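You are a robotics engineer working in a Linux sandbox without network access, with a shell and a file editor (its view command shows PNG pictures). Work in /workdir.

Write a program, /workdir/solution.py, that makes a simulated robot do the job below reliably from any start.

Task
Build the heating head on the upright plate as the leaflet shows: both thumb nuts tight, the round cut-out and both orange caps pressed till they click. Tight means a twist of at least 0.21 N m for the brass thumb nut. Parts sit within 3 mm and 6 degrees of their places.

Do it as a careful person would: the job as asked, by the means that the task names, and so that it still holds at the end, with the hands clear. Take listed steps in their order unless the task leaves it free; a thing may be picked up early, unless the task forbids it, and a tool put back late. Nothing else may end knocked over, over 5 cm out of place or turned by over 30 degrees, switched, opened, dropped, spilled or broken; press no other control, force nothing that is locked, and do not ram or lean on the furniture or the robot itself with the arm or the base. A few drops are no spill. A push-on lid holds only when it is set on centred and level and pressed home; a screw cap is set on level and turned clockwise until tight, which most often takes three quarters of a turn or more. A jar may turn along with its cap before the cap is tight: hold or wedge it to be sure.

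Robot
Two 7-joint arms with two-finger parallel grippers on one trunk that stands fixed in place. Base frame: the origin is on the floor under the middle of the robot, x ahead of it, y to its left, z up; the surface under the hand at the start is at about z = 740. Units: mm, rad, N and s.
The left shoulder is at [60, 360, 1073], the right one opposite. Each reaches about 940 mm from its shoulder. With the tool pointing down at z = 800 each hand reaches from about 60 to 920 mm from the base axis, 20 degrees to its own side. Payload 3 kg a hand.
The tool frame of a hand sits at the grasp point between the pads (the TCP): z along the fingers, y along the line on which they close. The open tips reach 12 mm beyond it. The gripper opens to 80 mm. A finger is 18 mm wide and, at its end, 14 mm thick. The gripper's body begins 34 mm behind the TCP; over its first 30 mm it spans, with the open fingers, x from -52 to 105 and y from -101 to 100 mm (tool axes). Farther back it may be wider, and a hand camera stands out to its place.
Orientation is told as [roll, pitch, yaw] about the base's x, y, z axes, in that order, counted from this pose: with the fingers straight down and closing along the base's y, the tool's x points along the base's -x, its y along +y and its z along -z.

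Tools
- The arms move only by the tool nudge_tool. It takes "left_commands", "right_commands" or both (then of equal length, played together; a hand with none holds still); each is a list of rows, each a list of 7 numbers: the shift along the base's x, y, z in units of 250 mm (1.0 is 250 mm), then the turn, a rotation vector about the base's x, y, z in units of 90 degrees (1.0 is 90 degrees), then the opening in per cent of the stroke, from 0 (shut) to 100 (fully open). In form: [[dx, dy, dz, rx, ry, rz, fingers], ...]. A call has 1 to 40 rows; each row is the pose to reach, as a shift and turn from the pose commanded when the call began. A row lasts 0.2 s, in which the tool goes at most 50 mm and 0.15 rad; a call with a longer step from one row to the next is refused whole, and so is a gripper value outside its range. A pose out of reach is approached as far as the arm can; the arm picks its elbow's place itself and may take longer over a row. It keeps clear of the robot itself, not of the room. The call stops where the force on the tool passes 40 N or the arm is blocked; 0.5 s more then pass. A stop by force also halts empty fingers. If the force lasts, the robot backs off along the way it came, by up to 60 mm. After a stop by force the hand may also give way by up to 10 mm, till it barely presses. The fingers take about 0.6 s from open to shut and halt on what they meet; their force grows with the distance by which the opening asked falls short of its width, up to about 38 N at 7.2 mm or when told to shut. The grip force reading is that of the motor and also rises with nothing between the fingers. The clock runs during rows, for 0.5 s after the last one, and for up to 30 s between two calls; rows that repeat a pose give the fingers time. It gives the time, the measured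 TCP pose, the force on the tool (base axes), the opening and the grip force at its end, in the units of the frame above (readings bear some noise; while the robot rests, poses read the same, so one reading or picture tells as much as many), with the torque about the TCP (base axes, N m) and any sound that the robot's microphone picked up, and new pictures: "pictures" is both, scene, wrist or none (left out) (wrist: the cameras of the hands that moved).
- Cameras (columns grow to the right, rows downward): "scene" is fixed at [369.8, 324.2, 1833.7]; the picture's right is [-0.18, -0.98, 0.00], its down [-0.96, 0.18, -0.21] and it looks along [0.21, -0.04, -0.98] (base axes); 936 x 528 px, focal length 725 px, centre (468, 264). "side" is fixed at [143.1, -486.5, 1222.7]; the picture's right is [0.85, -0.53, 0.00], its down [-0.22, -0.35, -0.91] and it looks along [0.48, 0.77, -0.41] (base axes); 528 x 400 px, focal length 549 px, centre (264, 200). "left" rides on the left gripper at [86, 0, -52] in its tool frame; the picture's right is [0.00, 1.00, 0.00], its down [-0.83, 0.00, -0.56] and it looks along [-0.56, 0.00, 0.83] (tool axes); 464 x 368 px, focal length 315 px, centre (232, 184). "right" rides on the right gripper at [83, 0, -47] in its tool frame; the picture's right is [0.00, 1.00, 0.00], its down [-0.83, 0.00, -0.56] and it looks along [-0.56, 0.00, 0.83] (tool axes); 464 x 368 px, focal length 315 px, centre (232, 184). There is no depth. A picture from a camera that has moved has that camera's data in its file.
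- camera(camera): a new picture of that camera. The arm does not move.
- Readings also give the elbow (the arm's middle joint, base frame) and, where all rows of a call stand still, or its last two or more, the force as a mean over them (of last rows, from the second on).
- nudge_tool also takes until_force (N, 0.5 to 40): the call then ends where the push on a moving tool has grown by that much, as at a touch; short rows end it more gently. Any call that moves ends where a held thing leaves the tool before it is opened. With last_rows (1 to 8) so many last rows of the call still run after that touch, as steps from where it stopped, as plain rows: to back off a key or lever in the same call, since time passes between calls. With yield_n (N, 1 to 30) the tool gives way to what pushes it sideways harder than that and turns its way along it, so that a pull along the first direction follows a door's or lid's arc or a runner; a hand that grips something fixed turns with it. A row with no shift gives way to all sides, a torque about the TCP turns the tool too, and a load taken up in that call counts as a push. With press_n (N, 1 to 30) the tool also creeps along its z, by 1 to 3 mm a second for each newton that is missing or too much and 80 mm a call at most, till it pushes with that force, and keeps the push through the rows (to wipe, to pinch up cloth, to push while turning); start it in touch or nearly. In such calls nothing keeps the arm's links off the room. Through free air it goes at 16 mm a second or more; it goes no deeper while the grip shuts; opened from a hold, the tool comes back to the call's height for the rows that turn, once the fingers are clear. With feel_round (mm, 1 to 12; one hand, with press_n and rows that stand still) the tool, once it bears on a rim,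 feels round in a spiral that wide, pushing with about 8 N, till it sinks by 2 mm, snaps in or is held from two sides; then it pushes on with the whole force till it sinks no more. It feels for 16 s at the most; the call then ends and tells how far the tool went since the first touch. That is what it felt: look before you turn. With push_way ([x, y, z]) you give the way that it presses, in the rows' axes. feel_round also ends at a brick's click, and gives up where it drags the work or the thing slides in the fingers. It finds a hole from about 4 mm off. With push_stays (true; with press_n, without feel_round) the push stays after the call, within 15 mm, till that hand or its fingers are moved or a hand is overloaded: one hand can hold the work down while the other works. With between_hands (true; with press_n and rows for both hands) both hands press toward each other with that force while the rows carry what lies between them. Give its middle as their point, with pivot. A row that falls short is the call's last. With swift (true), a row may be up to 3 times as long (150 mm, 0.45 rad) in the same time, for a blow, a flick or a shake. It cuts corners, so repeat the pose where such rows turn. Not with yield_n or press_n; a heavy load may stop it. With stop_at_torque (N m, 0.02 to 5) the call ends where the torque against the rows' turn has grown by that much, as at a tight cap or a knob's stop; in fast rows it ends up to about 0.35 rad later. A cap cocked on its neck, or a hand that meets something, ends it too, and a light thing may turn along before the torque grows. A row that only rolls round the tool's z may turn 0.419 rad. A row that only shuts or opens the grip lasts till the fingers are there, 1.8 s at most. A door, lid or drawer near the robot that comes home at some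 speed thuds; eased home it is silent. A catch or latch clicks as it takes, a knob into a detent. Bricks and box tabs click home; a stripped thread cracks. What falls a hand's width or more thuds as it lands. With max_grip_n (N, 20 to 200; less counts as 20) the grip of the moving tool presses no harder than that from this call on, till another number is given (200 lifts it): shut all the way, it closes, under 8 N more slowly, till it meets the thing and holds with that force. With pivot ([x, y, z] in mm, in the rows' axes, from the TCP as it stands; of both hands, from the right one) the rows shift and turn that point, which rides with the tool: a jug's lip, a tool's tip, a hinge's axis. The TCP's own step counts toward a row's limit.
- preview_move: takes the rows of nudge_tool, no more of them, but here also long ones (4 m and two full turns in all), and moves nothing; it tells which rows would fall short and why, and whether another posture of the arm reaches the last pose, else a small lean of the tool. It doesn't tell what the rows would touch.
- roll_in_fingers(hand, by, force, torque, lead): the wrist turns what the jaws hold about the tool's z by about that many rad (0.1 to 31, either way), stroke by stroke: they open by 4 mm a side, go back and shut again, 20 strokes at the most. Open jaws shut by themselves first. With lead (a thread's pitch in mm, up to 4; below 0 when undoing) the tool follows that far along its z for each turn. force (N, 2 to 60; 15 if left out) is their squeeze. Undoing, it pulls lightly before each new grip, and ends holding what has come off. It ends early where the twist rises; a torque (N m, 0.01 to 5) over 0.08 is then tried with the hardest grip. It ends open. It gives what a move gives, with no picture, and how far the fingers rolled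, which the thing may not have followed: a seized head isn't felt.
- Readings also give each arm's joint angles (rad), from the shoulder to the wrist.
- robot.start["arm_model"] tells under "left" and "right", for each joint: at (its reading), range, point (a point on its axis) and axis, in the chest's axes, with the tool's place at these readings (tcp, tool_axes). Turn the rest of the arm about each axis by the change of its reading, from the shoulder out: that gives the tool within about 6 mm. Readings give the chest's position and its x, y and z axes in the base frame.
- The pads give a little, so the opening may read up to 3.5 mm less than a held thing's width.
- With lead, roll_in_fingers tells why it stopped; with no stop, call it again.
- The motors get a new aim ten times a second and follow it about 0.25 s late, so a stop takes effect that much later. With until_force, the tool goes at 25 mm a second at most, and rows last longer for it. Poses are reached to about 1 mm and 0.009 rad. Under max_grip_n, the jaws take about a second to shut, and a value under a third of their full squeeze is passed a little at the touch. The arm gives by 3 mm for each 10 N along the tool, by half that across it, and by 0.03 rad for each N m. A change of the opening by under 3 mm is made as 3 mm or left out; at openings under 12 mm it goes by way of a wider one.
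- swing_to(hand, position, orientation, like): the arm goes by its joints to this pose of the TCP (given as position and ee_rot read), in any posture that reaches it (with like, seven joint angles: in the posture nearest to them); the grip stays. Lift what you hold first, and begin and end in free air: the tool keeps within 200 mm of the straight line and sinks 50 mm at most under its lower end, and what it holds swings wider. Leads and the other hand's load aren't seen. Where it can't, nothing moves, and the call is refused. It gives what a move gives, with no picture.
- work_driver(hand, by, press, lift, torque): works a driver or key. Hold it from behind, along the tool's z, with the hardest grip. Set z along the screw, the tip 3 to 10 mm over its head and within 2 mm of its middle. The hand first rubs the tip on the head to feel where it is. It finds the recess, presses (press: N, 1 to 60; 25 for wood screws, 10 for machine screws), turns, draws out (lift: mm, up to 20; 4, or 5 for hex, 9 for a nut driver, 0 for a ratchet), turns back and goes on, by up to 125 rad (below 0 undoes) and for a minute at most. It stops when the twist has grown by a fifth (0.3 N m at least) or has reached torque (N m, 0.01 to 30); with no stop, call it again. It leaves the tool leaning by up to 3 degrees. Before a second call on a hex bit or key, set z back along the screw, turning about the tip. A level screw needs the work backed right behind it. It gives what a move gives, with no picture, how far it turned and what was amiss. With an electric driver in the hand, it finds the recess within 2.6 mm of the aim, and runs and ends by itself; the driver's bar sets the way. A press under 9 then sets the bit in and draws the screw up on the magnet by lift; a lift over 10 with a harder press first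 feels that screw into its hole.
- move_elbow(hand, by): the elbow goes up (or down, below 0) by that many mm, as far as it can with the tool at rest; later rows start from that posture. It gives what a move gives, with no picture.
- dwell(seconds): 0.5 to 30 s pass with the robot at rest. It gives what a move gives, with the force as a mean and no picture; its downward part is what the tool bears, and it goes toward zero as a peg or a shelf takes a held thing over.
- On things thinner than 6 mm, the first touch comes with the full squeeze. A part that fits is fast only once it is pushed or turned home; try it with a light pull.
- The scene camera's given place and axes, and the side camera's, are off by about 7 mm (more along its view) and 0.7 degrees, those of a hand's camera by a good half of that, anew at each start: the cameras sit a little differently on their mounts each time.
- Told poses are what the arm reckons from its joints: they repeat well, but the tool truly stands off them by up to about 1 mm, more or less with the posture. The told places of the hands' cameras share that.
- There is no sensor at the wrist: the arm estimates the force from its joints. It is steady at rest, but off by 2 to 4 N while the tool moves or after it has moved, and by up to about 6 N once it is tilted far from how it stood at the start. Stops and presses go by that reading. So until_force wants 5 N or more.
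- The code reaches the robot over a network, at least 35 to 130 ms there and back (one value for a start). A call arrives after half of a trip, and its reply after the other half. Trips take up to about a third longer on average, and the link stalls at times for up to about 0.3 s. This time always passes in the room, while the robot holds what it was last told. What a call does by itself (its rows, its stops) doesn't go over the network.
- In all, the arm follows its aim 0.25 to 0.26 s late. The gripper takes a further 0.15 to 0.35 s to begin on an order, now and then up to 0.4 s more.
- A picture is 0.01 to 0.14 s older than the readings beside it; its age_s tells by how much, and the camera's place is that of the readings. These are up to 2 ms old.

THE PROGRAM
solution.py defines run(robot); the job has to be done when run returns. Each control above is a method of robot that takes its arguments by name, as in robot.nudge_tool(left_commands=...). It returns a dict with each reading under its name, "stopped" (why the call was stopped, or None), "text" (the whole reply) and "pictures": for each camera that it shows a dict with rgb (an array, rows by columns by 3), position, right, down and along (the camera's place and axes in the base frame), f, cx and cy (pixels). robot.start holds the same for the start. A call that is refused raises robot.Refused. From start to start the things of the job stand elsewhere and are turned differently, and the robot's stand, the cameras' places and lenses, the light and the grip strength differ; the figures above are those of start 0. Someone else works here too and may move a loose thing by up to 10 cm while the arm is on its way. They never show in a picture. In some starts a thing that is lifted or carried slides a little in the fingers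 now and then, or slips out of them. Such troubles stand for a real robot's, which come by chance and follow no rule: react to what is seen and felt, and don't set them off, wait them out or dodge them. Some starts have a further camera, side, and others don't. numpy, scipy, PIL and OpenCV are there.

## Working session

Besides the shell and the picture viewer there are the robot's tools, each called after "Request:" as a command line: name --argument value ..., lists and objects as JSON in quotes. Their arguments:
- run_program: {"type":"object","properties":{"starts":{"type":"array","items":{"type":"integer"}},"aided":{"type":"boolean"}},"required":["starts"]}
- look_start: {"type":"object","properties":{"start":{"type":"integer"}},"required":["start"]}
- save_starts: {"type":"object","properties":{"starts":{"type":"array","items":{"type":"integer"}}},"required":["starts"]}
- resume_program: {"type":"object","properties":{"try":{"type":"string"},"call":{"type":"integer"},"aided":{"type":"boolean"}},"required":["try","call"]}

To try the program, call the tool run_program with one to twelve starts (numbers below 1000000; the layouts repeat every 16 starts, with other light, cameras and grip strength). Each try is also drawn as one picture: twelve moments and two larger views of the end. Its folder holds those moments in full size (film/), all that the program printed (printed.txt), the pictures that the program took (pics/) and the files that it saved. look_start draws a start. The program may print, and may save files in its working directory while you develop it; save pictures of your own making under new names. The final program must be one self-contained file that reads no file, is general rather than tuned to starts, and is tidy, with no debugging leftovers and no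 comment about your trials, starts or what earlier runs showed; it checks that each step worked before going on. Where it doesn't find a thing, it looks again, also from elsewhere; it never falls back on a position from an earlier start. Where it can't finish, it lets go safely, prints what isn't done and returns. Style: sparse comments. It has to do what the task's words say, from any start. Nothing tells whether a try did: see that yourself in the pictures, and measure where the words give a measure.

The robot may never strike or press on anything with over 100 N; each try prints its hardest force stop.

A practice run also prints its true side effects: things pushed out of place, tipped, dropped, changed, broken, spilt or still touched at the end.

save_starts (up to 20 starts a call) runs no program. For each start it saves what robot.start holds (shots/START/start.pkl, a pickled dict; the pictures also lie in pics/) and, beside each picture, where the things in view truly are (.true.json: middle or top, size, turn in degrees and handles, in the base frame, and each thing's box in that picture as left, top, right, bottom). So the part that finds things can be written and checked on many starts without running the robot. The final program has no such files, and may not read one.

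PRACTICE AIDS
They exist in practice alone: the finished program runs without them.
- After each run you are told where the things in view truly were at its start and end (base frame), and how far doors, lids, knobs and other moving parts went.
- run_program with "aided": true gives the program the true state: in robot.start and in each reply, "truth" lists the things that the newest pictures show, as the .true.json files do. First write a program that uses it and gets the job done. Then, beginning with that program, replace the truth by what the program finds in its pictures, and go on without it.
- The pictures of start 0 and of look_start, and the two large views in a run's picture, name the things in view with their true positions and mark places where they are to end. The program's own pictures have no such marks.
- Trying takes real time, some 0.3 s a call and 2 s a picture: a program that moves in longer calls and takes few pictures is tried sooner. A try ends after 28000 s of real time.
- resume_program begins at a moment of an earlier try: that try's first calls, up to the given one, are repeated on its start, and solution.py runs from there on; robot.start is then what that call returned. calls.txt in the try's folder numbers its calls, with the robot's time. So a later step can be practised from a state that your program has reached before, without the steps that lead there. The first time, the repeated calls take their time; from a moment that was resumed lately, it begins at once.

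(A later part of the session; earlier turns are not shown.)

```bash
cd /workdir; cat src/f_bench.py
```

```text
# ---------------------------------------------------------------- the bench

UNSEEN, NEAR = 1002.0, 125.0
PARKED, HOME = tool_pose((300, -500, 1120)), tool_pose((450, 360, 1080))
MOUNT_SPREAD, ON_TABLE = (3, 3, 3, 0.015, 0.015, 0.015), (15, 15, 0.1, 0.001, 0.001, 1)
RESTING, NUDGED, SURE = (1.5, 1.5, 0.7, 0.04, 0.04, 0.05), (5, 5, 0.5, 0.02, 0.02, 0.2), 0.5


class Setback(Exception):
    """A move or a look did not work out; the step is worth another try."""


class Hopeless(Exception):
    """The job cannot go on."""


def worktop_grid(columns, rows):
    """Points spread over the worktop, in the order of a winding path."""
    xs, ys = (np.linspace(low, high, 2 * count + 1)[1::2] for low, high, count in zip(*WORKTOP, (columns, rows)))
    return [np.array([x, y, TABLE]) for i, x in enumerate(xs) for y in ys[::(-1) ** (i + 1)]]


class Bench:
    """The working arm, and what is known of the things on the table."""

    def __init__(self, robot):
        self.robot, self.arm = robot, Arm(robot, "left")
        chest = pose(robot.start["chest position"], np.transpose(robot.start["chest axes"]))
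        self.kinematics = Kinematics(robot.start["arm_model"]["left"], chest)
        self.camera = Camera(self.picture(), self.arm.pose)
        self.fixtures, self.head, self.loose, self.held = [], [], [], None
        self.clutter, self.caution, self.plate_rest, self.last_places = UNSEEN, 0.0, None, {}

    @property
    def things(self):
        return self.fixtures + self.head + self.loose

    @property
    def lowest(self):
        """The height that clears any loose part, should one stand where it isn't expected."""
        tall_one = [thing.score for thing in [*self.things, *filter(None, [self.held])] if thing.name == "element"]
        return TABLE + (55 if max(tall_one, default=0) > SURE else 135) + self.caution

    def named(self, name):
        return [thing for thing in self.things if thing.name == name]

    def terrain(self, *without):
        return Terrain([thing for thing in self.things if thing not in without], self.clutter)

    # ------------------------------------------------------------ moving

    def check_grip(self, stopped=None):
        if self.held and ("left the tool" in str(stopped) or self.arm.width < 0.4 * self.held.gripped):
            name, self.held = self.held.name, None
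            self.last_places[name] = self.arm.position
            raise Setback(f"the {name} slipped out of the fingers")

    def move(self, *waypoints, **options):
        """Tells why the move ended early, if it did. A part that leaves the hand is a setback."""
        stopped = self.arm.move(*waypoints, **options)
        self.check_grip(stopped)
        return stopped

    def load(self):
        """Points round the held part, in the tool frame."""
        return apply(self.held.pose, surface(*self.held.shape.corners[[0, -1]], 6)) if self.held else np.zeros((1, 3))

    def route(self, goal, terrain):
        arm = self.arm
        return plan_route(arm.aim, arm.joints, goal, terrain, self.lowest, self.kinematics,
                          max(arm.opening, arm.width), self.load())

    def travel(self, goal, *onward):
        """Goes over everything to a pose in free air, with the elbow set for the poses that follow."""
        terrain = self.terrain()
        for attempt in range(2):
            if attempt:
                self.move(*self.route(HOME, terrain))
                self.arm.swing(self.arm.aim, self.kinematics.solve(self.arm.aim)[0][0])
            route = self.route(goal, terrain)
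            landing = [raised(goal, 10)] if route[-1][2, 3] > goal[2, 3] + 20 else []
            stopped = self.move(*route) or self.set_elbow(np.array([goal, *onward]), terrain)
            stopped = stopped or self.move(*landing, goal, rest=1)
            if stopped == "off course" and gap(self.arm.pose, goal)[0] < 6:
                stopped = self.move(goal, rest=1)
            if stopped != "off course":
                break
        if stopped:
            self.caution = min(self.caution + 30, 90)
            self.move(pose(25 * unit(route[0][:3, 3] - self.arm.position) + 10 * Z) @ self.arm.aim, step=8)
            raise Setback("the arm was stopped on its way")

    def cleared(self, tool, terrain):
        """The pose raised till the hand and its load have room."""
        lift = max(terrain.hand_lift(tool[None], self.arm.width, 0, 8, 8)[0], terrain.lift(tool[None], self.load(), 8)[0] + 8)
        return raised(tool, max(lift, 0))

    def set_elbow(self, tools, terrain):
        """Swivels the elbow in small steps, with the tool at rest, till the arm has room at these poses."""
        here, swivels = self.arm.aim, np.array([self.arm.joints[2], *SWIVELS])
        costs = strain(np.tile(tools, (len(swivels), 1, 1)), terrain, self.kinematics, swivels.repeat(len(tools)))
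        costs = costs.reshape(len(swivels), -1).max(1) - (swivels == swivels[0])
        now, best = swivels[0], swivels[costs.argmin()]
        for swivel in np.linspace(now, best, 1 + int(np.ceil(abs(best - now) / 0.3)))[1:]:
            joints, room = self.kinematics.solve(here, swivel)
            if room[0] <= 0 or np.abs(joints - self.arm.joints).max() > 0.9 or not self.arm.swing(here, joints[0]):
                return "off course"
        return None

    def lower(self, goal, step=2.5):
        """Goes gently to a pose or to the first touch, and tells how far short it stopped."""
        self.move(goal, step=step, until_force=6)
        return self.arm.position[2] - goal[2, 3]

    def withdraw(self):
        """Rises till the fingers are free to open and shut."""
        lift = self.terrain().hand_lift(self.arm.aim[None], 0, 40, 6, 8)[0]
        self.move(*[raised(self.arm.aim, height) for height in (4, 12, 25, max(lift, 45))], rest=1)

    # ------------------------------------------------------------ looking

    def picture(self):
        return self.robot.camera(camera="left")["pictures"]["left"]

    def look(self):
        return View(self.picture(), self.arm.pose, self.arm.width, self.camera)

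    def go_to_see(self, target, distance, earlier=()):
        terrain = self.terrain()
        tool = plan_view(target, distance, terrain, self.lowest, self.kinematics, self.camera.pose, self.arm.aim,
                         [view.camera()[:3, 3] for view in earlier])
        if tool is not None:
            with suppress(Setback):
                self.travel(tool)
                return True
        return False

    def look_at(self, target, distance, count, earlier=()):
        """Views of a point from different sides."""
        views = []
        for _ in range(count):
            if self.go_to_see(target, distance, [*earlier, *views]):
                views.append(self.look())
        return views

    def survey(self, distance, needed):
        """Finds the fixtures, measures how the camera sits on the hand, and lists the loose parts."""
        self.fixtures, self.head, self.loose, self.clutter = [], [], [], UNSEEN
        shots = []
        for target in worktop_grid(3, 5):
            self.go_to_see(target, distance)
            shots.append((self.picture(), self.arm.pose, self.arm.width))
        self.camera.balance([picture for picture, _, _ in shots])
        views = [View(*shot, self.camera) for shot in shots]
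        self.find_fixtures(views, ("stand",))
        self.clutter = Search(views, self.fixtures).clutter().clip(TABLE + 130)
        close = self.look_at(self.named("stand")[0].pose[:3, 3] + PLATE_HEIGHT * Z, 190, 5)
        views += close
        self.find_fixtures(views, needed)
        stand = self.named("stand")[0]
        self.fixtures.remove(stand)
        self.fixtures.append(Thing("holder", stand.pose))
        self.head = [Thing("plate", stand.pose @ shift(z=PLATE_HEIGHT))]
        fit(self.head, windows_on(self.head, close, self.things), (2, 2, 0.5, 0.005, 0.02, 0.02))
        self.plate_rest = self.head[0].pose
        search = Search(views, self.things)
        self.loose = search.find_parts()
        self.clutter = search.clutter()

    def find_fixtures(self, views, needed):
        search = Search(views, [])
        for name in FIXTURES:
            search.add(*search.find(name))
        self.fixtures = search.known
        if not all(self.named(name) for name in needed):
            raise Setback("a fixture was not found")
        for _ in range(2):
            for thing in self.fixtures:
                thing.pose = shift(*thing.pose[:2, 3], TABLE) @ turn(Z, heading(thing.pose[:3, 0]))
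            fit(self.fixtures, windows_on(self.fixtures, views, [], detail=1), ON_TABLE, mount_spread=MOUNT_SPREAD)

    def still_there(self, part, views):
        """False if the views show that a part has gone; one that was only nudged is followed."""
        windows = windows_on([part], views, self.things, detail=2)
        (score, area), usual = agreement(part, windows), min(part.score, 0.7)
        if area < 60 or score > 0.8 * usual:
            return True
        before = part.pose
        fit([part], windows, NUDGED, (4, 3, 2, 1.5))
        if agreement(part, windows)[0] > max(score + 0.1, 0.8 * usual):
            return True
        part.pose = before
        return score > 0.45 * usual

    def review(self, views, doubted=None):
        """Brings the list of loose parts into line with these views."""
        gone = []
        for part in self.loose:
            if part is doubted or not self.still_there(part, views):
                gone.append(part)
        self.loose = [part for part in self.loose if part not in gone]
        search = Search(views, self.things)
        found = search.find_parts()
        self.loose, self.clutter = self.loose + found, search.clutter(self.clutter)
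        for part in gone:
            again = [new for new in found if new.name == part.name and norm(new.centre - part.centre) < 30]
            if again:
                again[0].shunned = part.shunned
            elif part.score > SURE:
                self.last_places[part.name] = part.centre

    def confirm(self, name, refuted):
        """Looks closely at the likely parts of a kind till one is borne out; gives it with those views."""
        for _ in range(6):
            guesses = [part for part in self.loose if part.name == name
                       and sum(norm(part.centre - place) < 12 for place in refuted) < 2]
            if not guesses:
                return None
            guess = max(guesses, key=lambda part: part.score - 0.1 * len(part.shunned))
            views = self.look_at(guess.centre, NEAR + 1.2 * guess.shape.radius, 2)
            self.review(views, guess)
            least = SURE - 0.1 * any(norm(guess.centre - place) < 5 for place in refuted)
            for part in self.loose:
                if part.name == name and norm(part.centre - guess.centre) < 30 and part.score > least:
                    return part, views
            refuted.append(guess.centre)
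        return None

    def locate(self, name):
        """A loose part and close views of it. One that is missing is looked for, first where it was last."""
        refuted, views = [], []
        found = self.confirm(name, refuted)
        for grid, distance in ((worktop_grid(4, 7), 260), (worktop_grid(5, 10), 190)):
            while grid and not found:
                last = self.last_places.get(name, self.head[0].centre)
                grid.sort(key=lambda point: -norm((point - last)[:2]) - norm((point - self.arm.position)[:2]) / 2)
                views = views[-2:] + self.look_at(grid.pop(), distance, 1, views[-2:])
                self.review(views)
                found = self.confirm(name, refuted)
        if not found:
            raise Hopeless(f"the {name} was not found")
        return found

    def sight_head(self, views, guide):
        """Measures the plate together with all that is on it, then one piece on its own."""
        others = [*self.things, *filter(None, [self.held])]
        whole = Thing("head", self.plate_rest, shape=join([piece.shape.at(piece.place) for piece in self.head]))
        fit([whole], windows_on([whole], views, [other for other in others if other not in self.head], detail=2),
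            (1.5, 1.5, 0.5, 0.004, 0.015, 0.015))
        for piece in self.head:
            piece.pose = whole.pose @ piece.place
        self.plate_rest = blend(self.plate_rest, whole.pose, 0.3)
        fit([guide], windows_on([guide], views, others), (0.7, 0.7, 0.3, 0.01, 0.02, 0.01), (2, 1.5, 1.2))

    def sight_held(self, view, gain=0.05):
        """Follows the held part if it has slid down or swung about the jaws, so that a new pose fits better."""
        part = self.held
        spread = (*(0.4 + 3 * np.abs(view.tool[2, :3]) * (1, 0, 1)), 0.01, 0.06, 0.01)
        windows = windows_on([part], [view], self.things, margin=16)
        before, part.score = part.pose, agreement(part, windows)[0]
        fit([part], windows, spread, (4, 3, 2, 1.5, 1.2))
        score = agreement(part, windows)[0]
        if score > part.score + gain:
            part.score = score
        else:
            part.pose = before
```

```bash
cd /workdir; cat src/e_scene.py
```

```text
# ---------------------------------------------------------------- finding things

FIXTURES, LARGE = ("leaflet", "stand", "rack", "board"), ("shield", "pad", "flange", "element")
SCORE = attrgetter("score")
SHOWS_AS = {"stand": "plate", "rack": "wood", "board": "wood", "element": "tube"}
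STANDING, LYING, FREE = (15, 15, 0.3, 0.01, 0.01, 1), (15, 15, 0.6, 0.06, 0.06, 1), (15, 15, 6, 0.6, 0.6, 1)


def postures(name):
    """The ways a thing may rest: its turn, how deep it sits in a hole, and the spread of that pose."""
    def round_about(tilt, count, sink=0.0, spread=STANDING, span=2 * np.pi):
        return [(turn(Z, span * i / count) @ tilt, sink, spread) for i in range(count)]

    level, side, over = np.eye(4), turn(Y, 90 * DEG), turn(X, np.pi)
    if name == "leaflet":
        return round_about(turn(Z, -np.pi / 3), 5, span=2.6)
    if name in FIXTURES:
        return round_about(level, 12)
    if name in ("shield", "pad", "flange"):
        return round_about(level, 6, span=np.pi) + round_about(over, 6 * (name != "pad"), span=np.pi)
    if name == "element":
        return round_about(level, 6, 30, LYING, np.pi) + round_about(side, 12, spread=LYING)
    if name == "tag":
        return round_about(level, 10) + [p for tilt in (over, turn(Y, 0.7), turn(Y, -0.7), turn(X, 0.9), turn(X, -0.9))
                                         for p in round_about(tilt, 10, spread=FREE)]
    if name == "washer":
        return round_about(level, 1) + round_about(turn(Y, 0.8), 6, spread=FREE)
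    if name in EITHER_WAY_UP:
        return round_about(level, 1) + round_about(side, 4, spread=LYING, span=np.pi)
    sunk = {"bush": 8, "link": 20, "sensor": 28}
    return (round_about(level, 1) + round_about(over, 1) + round_about(side, 8, spread=LYING)
            + round_about(level, int(name in sunk), sunk.get(name), LYING))


class Search:
    """Looks in some views for what the known things leave unexplained."""

    def __init__(self, views, known):
        self.views, self.known, self.ground = views, list(known), Terrain(known)
        self.windows = [Window(view, (), self.known, detail=1) for view in views]
        self.random = np.random.default_rng(0)

    def add(self, *things):
        self.known += things
        self.ground = Terrain(self.known)
        for window in self.windows:
            shown = list(filter(window.overlaps, things))
            if shown:
                window.backdrop = -1, *window.draw(shown)[1:]

    def unexplained(self, window, name):
        number = CLASSES.index(SHOWS_AS.get(name, name))
        taken = cv2.dilate(KIN[number][window.backdrop[1] // 3].astype(np.uint8), np.ones((3, 3), np.uint8))
        seen = window.resemblance(number) * (1 - taken)
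        return cv2.dilate(seen, np.ones((3, 3))) if name == "element" else seen

    def seeds(self, name, maps):
        """Places on the ground where a patch of that thing shows, the plainest first."""
        size, found = np.ptp(MESHES[name].corners, axis=0), []
        for window, seen in zip(self.windows, maps):
            count, patches, stats, middles = cv2.connectedComponentsWithStats((seen > 0.45).astype(np.uint8))
            camera, mass = window.view.camera(), ndimage.sum(seen ** 2, patches, range(count))
            for number in np.flatnonzero(stats[1:, cv2.CC_STAT_AREA] > 4) + 1:
                depths = np.arange(40, 700, 2.0)
                ray = apply(camera, np.outer(depths, [*(middles[number] - window.view.centre) / window.view.focal, 1]))
                hits = np.flatnonzero(ray[:, 2] < self.ground.heights(ray) + min(size[2] / 2, 16 if size[0] < 80 else 99))
                if len(hits):
                    share = mass[number] * (depths[hits[0]] / window.view.focal) ** 2 / (size[0] * size[1])
                    found.append((min(share, 1) * mass[number] / stats[number, cv2.CC_STAT_AREA], ray[hits[0]]))
        return [point for worth, point in sorted(found, key=lambda f: -f[0]) if worth > 0.04]

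    def support(self, name, maps, poses):
        """How much of a thing at each of these poses falls on what looks like it."""
        points, classes = MESHES[name].samples
        points = points[KIN[CLASSES.index(SHOWS_AS.get(name, name))][classes]]
        points, total = points @ poses[..., :3, :3].swapaxes(-1, -2) + poses[..., None, :3, 3], 0.0
        for window, seen in zip(self.windows, maps):
            inside, cells, depths = window.place(points)
            total += ((seen[cells] - 0.5) * inside * (window.backdrop[2][cells] * (depths - 3) < 1)).mean(-1)
        return total

    def guesses(self, name, maps, seed):
        """Rough poses near a seed, one for each likely posture, with their spreads."""
        shape, options = MESHES[name], postures(name)
        middle, reach = shape.corners.mean(0), shape.radius
        floor = TABLE if name in FIXTURES else float(self.ground.heights(seed))
        turns = np.array([tilt @ pose(-middle) for tilt, _, _ in options])
        state = np.array([(*seed[:2], floor - sink - apply(frame, shape.triangles)[..., 2].min(), 0)
                          for frame, (_, sink, _) in zip(turns, options)])
        rounds = 5 + int(np.sqrt(reach))
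        for scale in np.geomspace(1, 0.08, rounds):
            noise = self.random.normal(size=(len(state), 24, 4)) * (0.4 * reach + 3, 0.4 * reach + 3, 0, 0.3) * scale
            noise[:, 0] = 0
            tries = state[:, None] + noise
            poses = np.tile(np.eye(4), (*tries.shape[:2], 1, 1))
            poses[..., :3, 3] = tries[..., :3]
            poses[..., :3, :3] = Rotation.from_euler("z", tries[..., 3].ravel()).as_matrix().reshape(-1, 24, 3, 3)
            poses = poses @ turns[:, None]
            scores = self.support(name, maps, poses)
            best = np.arange(len(state)), scores.argmax(1)
            state = tries[best]
        scores, poses = scores[best], poses[best]
        order = np.argsort(-scores)[:11 if reach < 30 else 4]
        return [(Thing(name, poses[i]), options[i][2]) for i in order if scores[i] > max(0.05, 0.3 * scores.max())]

    def resolve(self, guesses, most=4):
        """Fits the guesses to the views that show most of them, and gives the one that agrees best."""
        first = guesses[0][0]
        windows = windows_on([thing for thing, _ in guesses], self.views, self.known, detail=2)
        windows = sorted(windows, key=lambda window: -agreement(first, [window])[1])[:most]
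        coarse = (6, 4, 3) if first.name in FIXTURES else (3,)
        for thing, spread in guesses:
            fit([thing], windows, spread, (*coarse, 2, 1.5, 1.2))
            thing.score = agreement(thing, windows)[0] - 0.04 * (spread == FREE)
        best = max((thing for thing, _ in guesses), key=SCORE)
        other = Thing(first.name, best.pose)
        if first.name in FIXTURES:
            other.move([0, 0, 0, 0, 0, np.pi * (first.name != "leaflet")])
        else:
            fit([other], windows, FREE, (2, 2, 1.5, 1.2, 1.2))
        other.score = agreement(other, windows)[0] - 0.04 * (first.name not in FIXTURES)
        return max(best, other, key=SCORE)

    def find(self, name, count=1):
        """Up to that many things of one kind, the best first."""
        maps, tried, found = [self.unexplained(window, name) for window in self.windows], [], []
        for seed in self.seeds(name, maps):
            if len(tried) > 2 * count + 8 or sum(thing.score > 0.7 for thing in distinct(found)) >= count:
                break
            if all(norm((seed - point)[:2]) > 0.8 * MESHES[name].radius + 3 for point in tried):
                tried.append(seed)
                guesses = self.guesses(name, maps, seed)
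                if guesses:
                    found.append(self.resolve(guesses))
                    tried += [found[-1].centre] * (found[-1].score > 0.5)
        margin = -150 if name == "leaflet" else -20
        return distinct(thing for thing in found if thing.score > 0.33 and on_worktop(thing.centre, margin))[:count]

    def find_parts(self):
        """All parts that show. The large ones come first, since small ones may lie on them."""
        parts = []
        for names in (LARGE, [name for name in HOLDS if name not in LARGE]):
            found = distinct(thing for name in names for thing in self.find(name, 1 + (name not in LARGE)))
            self.add(*found)
            parts += found
        return parts

    def clutter(self, earlier=None):
        """The heights of whatever else stands about: carved out of the views, or out of an earlier map."""
        places = np.moveaxis(np.indices(CELLS // 5), 0, -1) * 5.0 + CORNER + 2
        solid = Terrain([thing for thing in self.known if thing.name in HOLDS]).heights(places, 5) <= TABLE
        heights = np.full(CELLS // 5, TABLE, np.float32)
        maps = [(cv2.dilate(window.likelihood(np.arange(len(CLASSES)) > 1), np.ones((2, 2))),
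                 ndimage.maximum_filter(window.backdrop[2], 3)) for window in self.windows]
        for level in TABLE + np.cumsum(np.geomspace(3, 35, 22)):
            solid &= True if earlier is None else earlier > level
            points = np.column_stack([places[solid], np.full(solid.sum(), level)])
            odd, bare = np.zeros((2, len(points)))
            for window, (seen, drawn) in zip(self.windows, maps):
                inside, cells, depths = window.place(points)
                odd += inside & (drawn[cells] == 0) & (seen[cells] > 0.5)
                bare += inside & (drawn[cells] * depths < 1) & (seen[cells] < 0.3)
            solid[solid] = odd >= np.maximum(3 * bare, 2 if earlier is None else 0)
            heights[solid] = level + 3
        return heights


def distinct(things):
    """The best one of each group of things that claim the same room."""
    kept = []
    for thing in sorted(things, key=SCORE, reverse=True):
        if not any(coincide(thing, other) for other in kept):
            kept.append(thing)
    return kept


def coincide(a, b):
    """Whether the middle of one thing lies in the box of the other."""
    return any((np.abs(apply(inverse(one.pose), other.centre) - one.shape.corners.mean(0))
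                < np.ptp(one.shape.corners, axis=0) / 2 + 2).all() for one, other in ((a, b), (b, a)))
```

```bash
cd /workdir; cat src/g_job.py
```

```text
# ---------------------------------------------------------------- the job

@dataclass
class Step:
    """Where a part goes, in the plate's frame. It meets its guide at the height `entry`,
    and may be let go at most `fall` above its seat; below 0, the fingers need that much room to press it in."""
    name: str
    seat: tuple
    entry: float
    guide: str
    fall: float


def pair(name, y, z, *rest):
    return [Step(name, (0, side * y, z), *rest) for side in (1, -1)]


STEPS = [
    Step("element", (0, 0, -61), 0, "plate", 10),
    Step("link", (0, WELL, -22), 0, "plate", 16), Step("sensor", (0, -WELL, -30), 0, "plate", 20),
    *pair("bead", PIN, 3, 59, "element", 35), *pair("spacer", STUD, 0, 48, "plate", 25),
    Step("shield", (0, 0, 8), 49, "plate", 12), Step("pad", (0, 0, 20), 59, "plate", 10),
    Step("flange", (0, 0, 30), 59, "plate", 10),
    Step("tag", (0, STUD, 40), 48, "plate", 4), Step("washer", (0, -STUD, 40), 48, "plate", 4),
    *pair("nut", STUD, 42, 48, "plate", 5), Step("cutout", (0, 0, 36), 40, "flange", -1.5),
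    *pair("bush", PIN, 32, 59, "element", 16), *pair("cap", PIN, 52, 59, "element", -1),
]
RACK_STEPS = {name: Step(name, seat, 34, "rack", 12)
              for name, seat in (("element", (30, 0, 4)), ("link", (-28, 22, 14)), ("sensor", (-28, 62, 6)))}
STROKE, THREAD_PITCH, TWISTS, HARDEST_PRESS = 1.6, 1.0, (0.3, 0.23), 28.0


class Job(Bench):
    """Takes the parts and puts them in their places."""

    def pick(self, name):
        arm = self.arm
        part, views = self.locate(name)
        for _ in range(3):
            grasp = plan_grasp(part, self.terrain(part), self.kinematics)
            if not grasp:
                return self.drag(part)
            arm.opening, planned = grasp.opening, part.pose
            part.shunned.append(grasp.tool)
            self.travel(self.cleared(raised(grasp.tool, 30), self.terrain()), grasp.tool)
            part.shunned.pop()
            views.append(self.look())
            if not self.still_there(part, views[-1:]):
                self.review(views[-1:], part)
                raise Setback(f"the {name} is no longer where it was")
            views = views[-1:] if norm(part.centre - Thing(name, planned).centre) > 1 else views
            fit([part], windows_on([part], views, self.things), RESTING, (2, 1.5, 1.2))
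            moved = part.centre - Thing(name, planned).centre
            if norm(moved) < 2.5:
                return self.seize(part, pose(moved) @ grasp.tool, grasp)
        raise Setback(f"the {name} could not be measured")

    def seize(self, part, tool, grasp):
        arm = self.arm
        part.shunned.append(tool)
        self.move(raised(tool, 22))
        if self.lower(tool) > 2.5:
            raise Setback(f"the fingers met something on their way to the {part.name}")
        arm.grip(0)
        if arm.width < 1:
            arm.grip(grasp.opening)
            raise Setback(f"the fingers missed the {part.name}")
        self.loose.remove(part)
        self.held, part.held, part.gripped = part, True, arm.width
        part.firm = grasp.firm and -4.5 < arm.width - HOLDS[part.name].width < 1.5
        part.pose = inverse(arm.pose) @ part.pose
        if part.firm:
            part.pose = squared_up(part.name, part.pose)
        if part.name in EITHER_WAY_UP and part.pose[2, 2] > 0:
            part.move(np.r_[0, 0, 0, np.pi * part.pose[:3, 1]])
        self.move(raised(arm.aim, 6), self.cleared(raised(arm.aim, 30), self.terrain()), step=8, rest=1)
        self.sight_held(self.look(), 0.0)

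    def drag(self, part):
        """Slides a part out from where the hand has no room, under the shut fingertips."""
        path = plan_drag(part, self.terrain(part), self.kinematics)
        if path is None:
            part.shunned.append(self.arm.aim)
            raise Setback(f"there is no room to take the {part.name}")
        self.arm.opening, travel = 0, path[-1] @ inverse(path[0])
        self.travel(raised(path[0], 15), *path)
        self.lower(raised(path[0], -4), 1.5)
        self.move(travel @ self.arm.aim, step=6, press_n=7, push_way=[0, 0, -1])
        part.pose = travel @ part.pose
        self.withdraw()
        self.arm.opening = FULL_OPENING / 2

    def let_go(self, opening):
        part, self.held = self.held, None
        part.pose, part.held = self.arm.pose @ part.pose, False
        self.arm.grip(min(opening, FULL_OPENING))
        self.withdraw()

    def set_down(self, use_rack):
        """Puts the held part where it can be taken afresh; a slender one goes into the rack if it can."""
        part, step = self.held, RACK_STEPS.get(self.held.name)
        place = self.choose_place(step) if use_rack and step and self.named("rack") else None
        if place is not None:
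            self.insert(step, place)
        else:
            release = plan_set_down(part, self.arm.aim, self.terrain(), self.kinematics)
            if not release:
                raise Hopeless(f"there is no room to put the {part.name} down")
            self.travel(raised(release.tool, 15), release.tool)
            self.lower(raised(release.tool, -0.7), 2)
            self.let_go(release.opening)
        part.score, part.shunned = 1.0, []
        self.loose.append(part)

    def guide_frame(self, step):
        """The frame of the step's seat, as its guide tells it."""
        guide = self.named(step.guide)[0]
        return guide.pose @ inverse(guide.place)

    def choose_place(self, step):
        """The seat, turned so that the hand has most room; None if the part must be taken afresh."""
        part, frame = self.held, self.guide_frame(step)
        lean = angle_between(part.pose[:3, 2], -Z)
        if not part.firm or lean > (65 * DEG if part.name in RACK_STEPS else HOLDS[part.name].lean + 8 * DEG):
            return None
        spins = [0] if part.name == "tag" else [0, 180] if part.name in LARGE else range(0, 360, 6)
        places = np.array([pose(step.seat) @ turn(Z, angle * DEG) for angle in spins])
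        joints = self.kinematics.solve(frame @ places @ inverse(part.pose))[0]
        if part.name == "nut":
            costs = 10 * np.abs(joints[:, 6] - self.kinematics.high[6] + 0.42)
        else:
            costs = 0.1 * np.abs(joints[:, 6] - self.arm.joints[6])
        release = plan_release(part, frame @ places, self.terrain(), self.kinematics, step.fall, costs)
        if not release:
            return None
        return min(places, key=lambda place: gap(frame @ place, release.tool @ part.pose)[1])

    def insert(self, step, place):
        """Brings the held part over its guide by sight, fits it and lets it go; tells whether it was felt to be fast."""
        part, guide, views = self.held, self.named(step.guide)[0], []

        def tool_at(height):
            return self.guide_frame(step) @ shift(z=height - step.seat[2]) @ place @ inverse(part.pose)

        hover = tool_at(step.entry + 25)
        aside = unit(hover[:3, 1] * (1, 1, 0)) * (part.gripped / 2 + 32) * (-1 if hover[0, 1] > 0 else 1)
        self.travel(self.cleared(pose(aside) @ hover, self.terrain()))
        for attempt in range(4):
            views = views[:1] + [self.look()]
            self.sight_held(views[-1])
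            self.sight_head(views, guide)
            distance, angle = gap(self.arm.aim, tool_at(step.entry + 8))
            if attempt and distance < 3 and angle < 4 * DEG:
                break
            self.travel(tool_at(step.entry + 8))
        release = plan_release(part, [self.guide_frame(step) @ place], self.terrain(), self.kinematics, step.fall + 1)
        if not release or part.score < 0.25:
            part.firm = False
            raise Setback(f"the {part.name} has shifted in the fingers")
        self.move(tool_at(step.entry + 6))
        fit_in = {"nut": self.screw, "cutout": self.click, "cap": self.click}.get(part.name, self.slide_in)
        fast = fit_in(tool_at(step.entry - 1) if part.name == "nut" else release.tool)
        self.let_go(release.opening)
        part.place, part.pose = place, self.guide_frame(step) @ place
        return fast

    def feel_for_hole(self, force, radius):
        self.move(self.arm.aim, rest=3, press_n=force, feel_round=radius, push_way=[0, 0, -1])

    def slide_in(self, tool):
        if self.lower(tool) > 2.5:
            self.feel_for_hole(6, 4)
            if self.lower(raised(self.arm.aim, tool[2, 3] - self.arm.aim[2, 3])) > 3:
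                raise Setback(f"the {self.held.name} did not go in")
        return False

    def click(self, tool):
        """Presses the held part down a millimetre at a time, till it is heard to snap in."""
        arm = self.arm
        arm.sounds, idle = "", arm.force[2]
        self.lower(tool, 1.5)
        while "snap" not in arm.sounds and arm.force[2] - idle < HARDEST_PRESS and arm.position[2] > tool[2, 3] - 3:
            self.move(raised(arm.aim, -1))
        if "snap" not in arm.sounds:
            self.move(raised(arm.pose, 1))
            self.feel_for_hole(22, 3)
        if "snap" not in arm.sounds:
            raise Setback(f"the {self.held.name} did not click")
        self.move(raised(arm.aim, -1))
        self.move(arm.pose)
        return True

    def screw(self, tool):
        """Starts the held nut on its stud and rolls it till it is tight; the open fingers never pass the pins."""
        arm, nut, plate = self.arm, self.held, self.head[0].pose
        if not 0.3 < self.lower(raised(tool, -3), 1.5) < 6.5:
            raise Setback("the nut missed its stud")
        axis, yaw = (arm.aim @ nut.pose)[:3, 3] * (1, 1, 0), heading(arm.aim[:3, 1]) - np.pi / 2
        run_in = (yaw - heading(plate[:3, 0]) - np.pi / 2 - STROKE / 2 - 0.2) % np.pi + 0.2
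        sweep = np.array([tool_pose(axis + Z * (plate[2, 3] + 50.5 + TIP), yaw - run_in - angle)
                          for angle in np.linspace(0, STROKE, 9)])
        start, stalls = raised(sweep[0], self.terrain().hand_lift(sweep, 28, 7, 1, 3).max().clip(0, 2.5)), 0
        self.move(*[pose(axis - 0.4 * angle * Z) @ turn(Z, -angle) @ pose(-axis) @ arm.aim
                    for angle in np.arange(0, run_in + STROKE, 0.125)])
        for stroke in range(36):
            if arm.width < nut.gripped + 8:
                arm.grip(nut.gripped + 14)
                arm.move(raised(arm.aim, 5), rest=1)
                arm.aim = arm.pose
            if arm.move(raised(start, 2), start):
                arm.move(raised(arm.pose, 12), raised(start, 12), start, step=6)
            arm.grip(0)
            self.check_grip()
            stalls = stalls + 1 if arm.roll(STROKE, THREAD_PITCH, np.interp(stroke, (24, 32), TWISTS)) else 0
            if stalls == 2:
                return True
        return False

    def verify(self, part):
        """Makes sure by sight that a part that was let go sits in its seat."""
        views = []
        for attempt in range(3):
            views += self.look_at(part.centre, NEAR + 1.2 * part.shape.radius, 2, views) if attempt else [self.look()]
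            self.head.append(part)
            self.sight_head(views, self.head[0])
            self.head.remove(part)
            seat, windows = part.pose, windows_on([part], views[-2:], self.things)
            fit([part], windows, (0.7, 0.7, 3, 0.03, 0.03, 0.05), (4, 3, 2, 1.5, 1.2))
            part.score, area = agreement(part, windows)
            if part.score > 0.45 - 0.05 * attempt and area > 30 and gap(part.pose, seat)[0] < 3:
                return
        self.last_places[part.name] = part.centre
        self.review(views)
        raise Setback(f"the {part.name} is not in its seat")

    def do(self, step):
        """Tries a step till its part is seen, felt or heard to sit; one that will not go in is taken afresh."""
        failures, reason = 0, f"no way was found to hold the {step.name} for its place"
        for _ in range(30):
            try:
                part = self.held
                if not part:
                    failures = 0
                    self.pick(step.name)
                    continue
                place = self.choose_place(step) if failures < 2 else None
                if place is None:
                    self.set_down(use_rack=failures < 4)
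                    continue
                if not self.insert(step, place):
                    self.verify(part)
                part.score = 1.0
                return self.head.append(part)
            except Setback as setback:
                failures, reason = failures + 1, setback
                with suppress(Setback):
                    self.withdraw()
        raise Hopeless(reason)

    def prepare(self):
        """Parks the other arm and surveys the table, from another height if a fixture does not show."""
        other = Arm(self.robot, "right")
        if other.move(PARKED) and not other.swing(PARKED, other.joints):
            raise Hopeless("the right arm could not be parked")
        self.arm.opening = FULL_OPENING / 2
        for distance, needed in ((380, FIXTURES), (310, FIXTURES), (430, ("stand",))):
            with suppress(Setback):
                return self.survey(distance, needed)
        raise Hopeless("the upright plate was not found")

    def retire(self):
        """Puts down whatever is still held and takes the hand away."""
        with suppress(Setback, Hopeless):
            if self.held:
                self.set_down(use_rack=False)
        with suppress(Setback):
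            if self.held:
                self.lower(raised(self.arm.aim, TABLE - self.arm.aim[2, 3]))
                self.let_go(self.arm.width + 8)
        with suppress(Setback):
            self.travel(HOME)


def run(robot):
    job, remaining = Job(robot), list(STEPS)
    try:
        job.prepare()
        while remaining:
            job.do(remaining[0])
            del remaining[0]
    except (Hopeless, robot.Refused) as reason:
        print(f"Stopped: {reason}. Not fitted: {', '.join(step.name for step in remaining)}.")
    with suppress(robot.Refused):
        job.retire()
```

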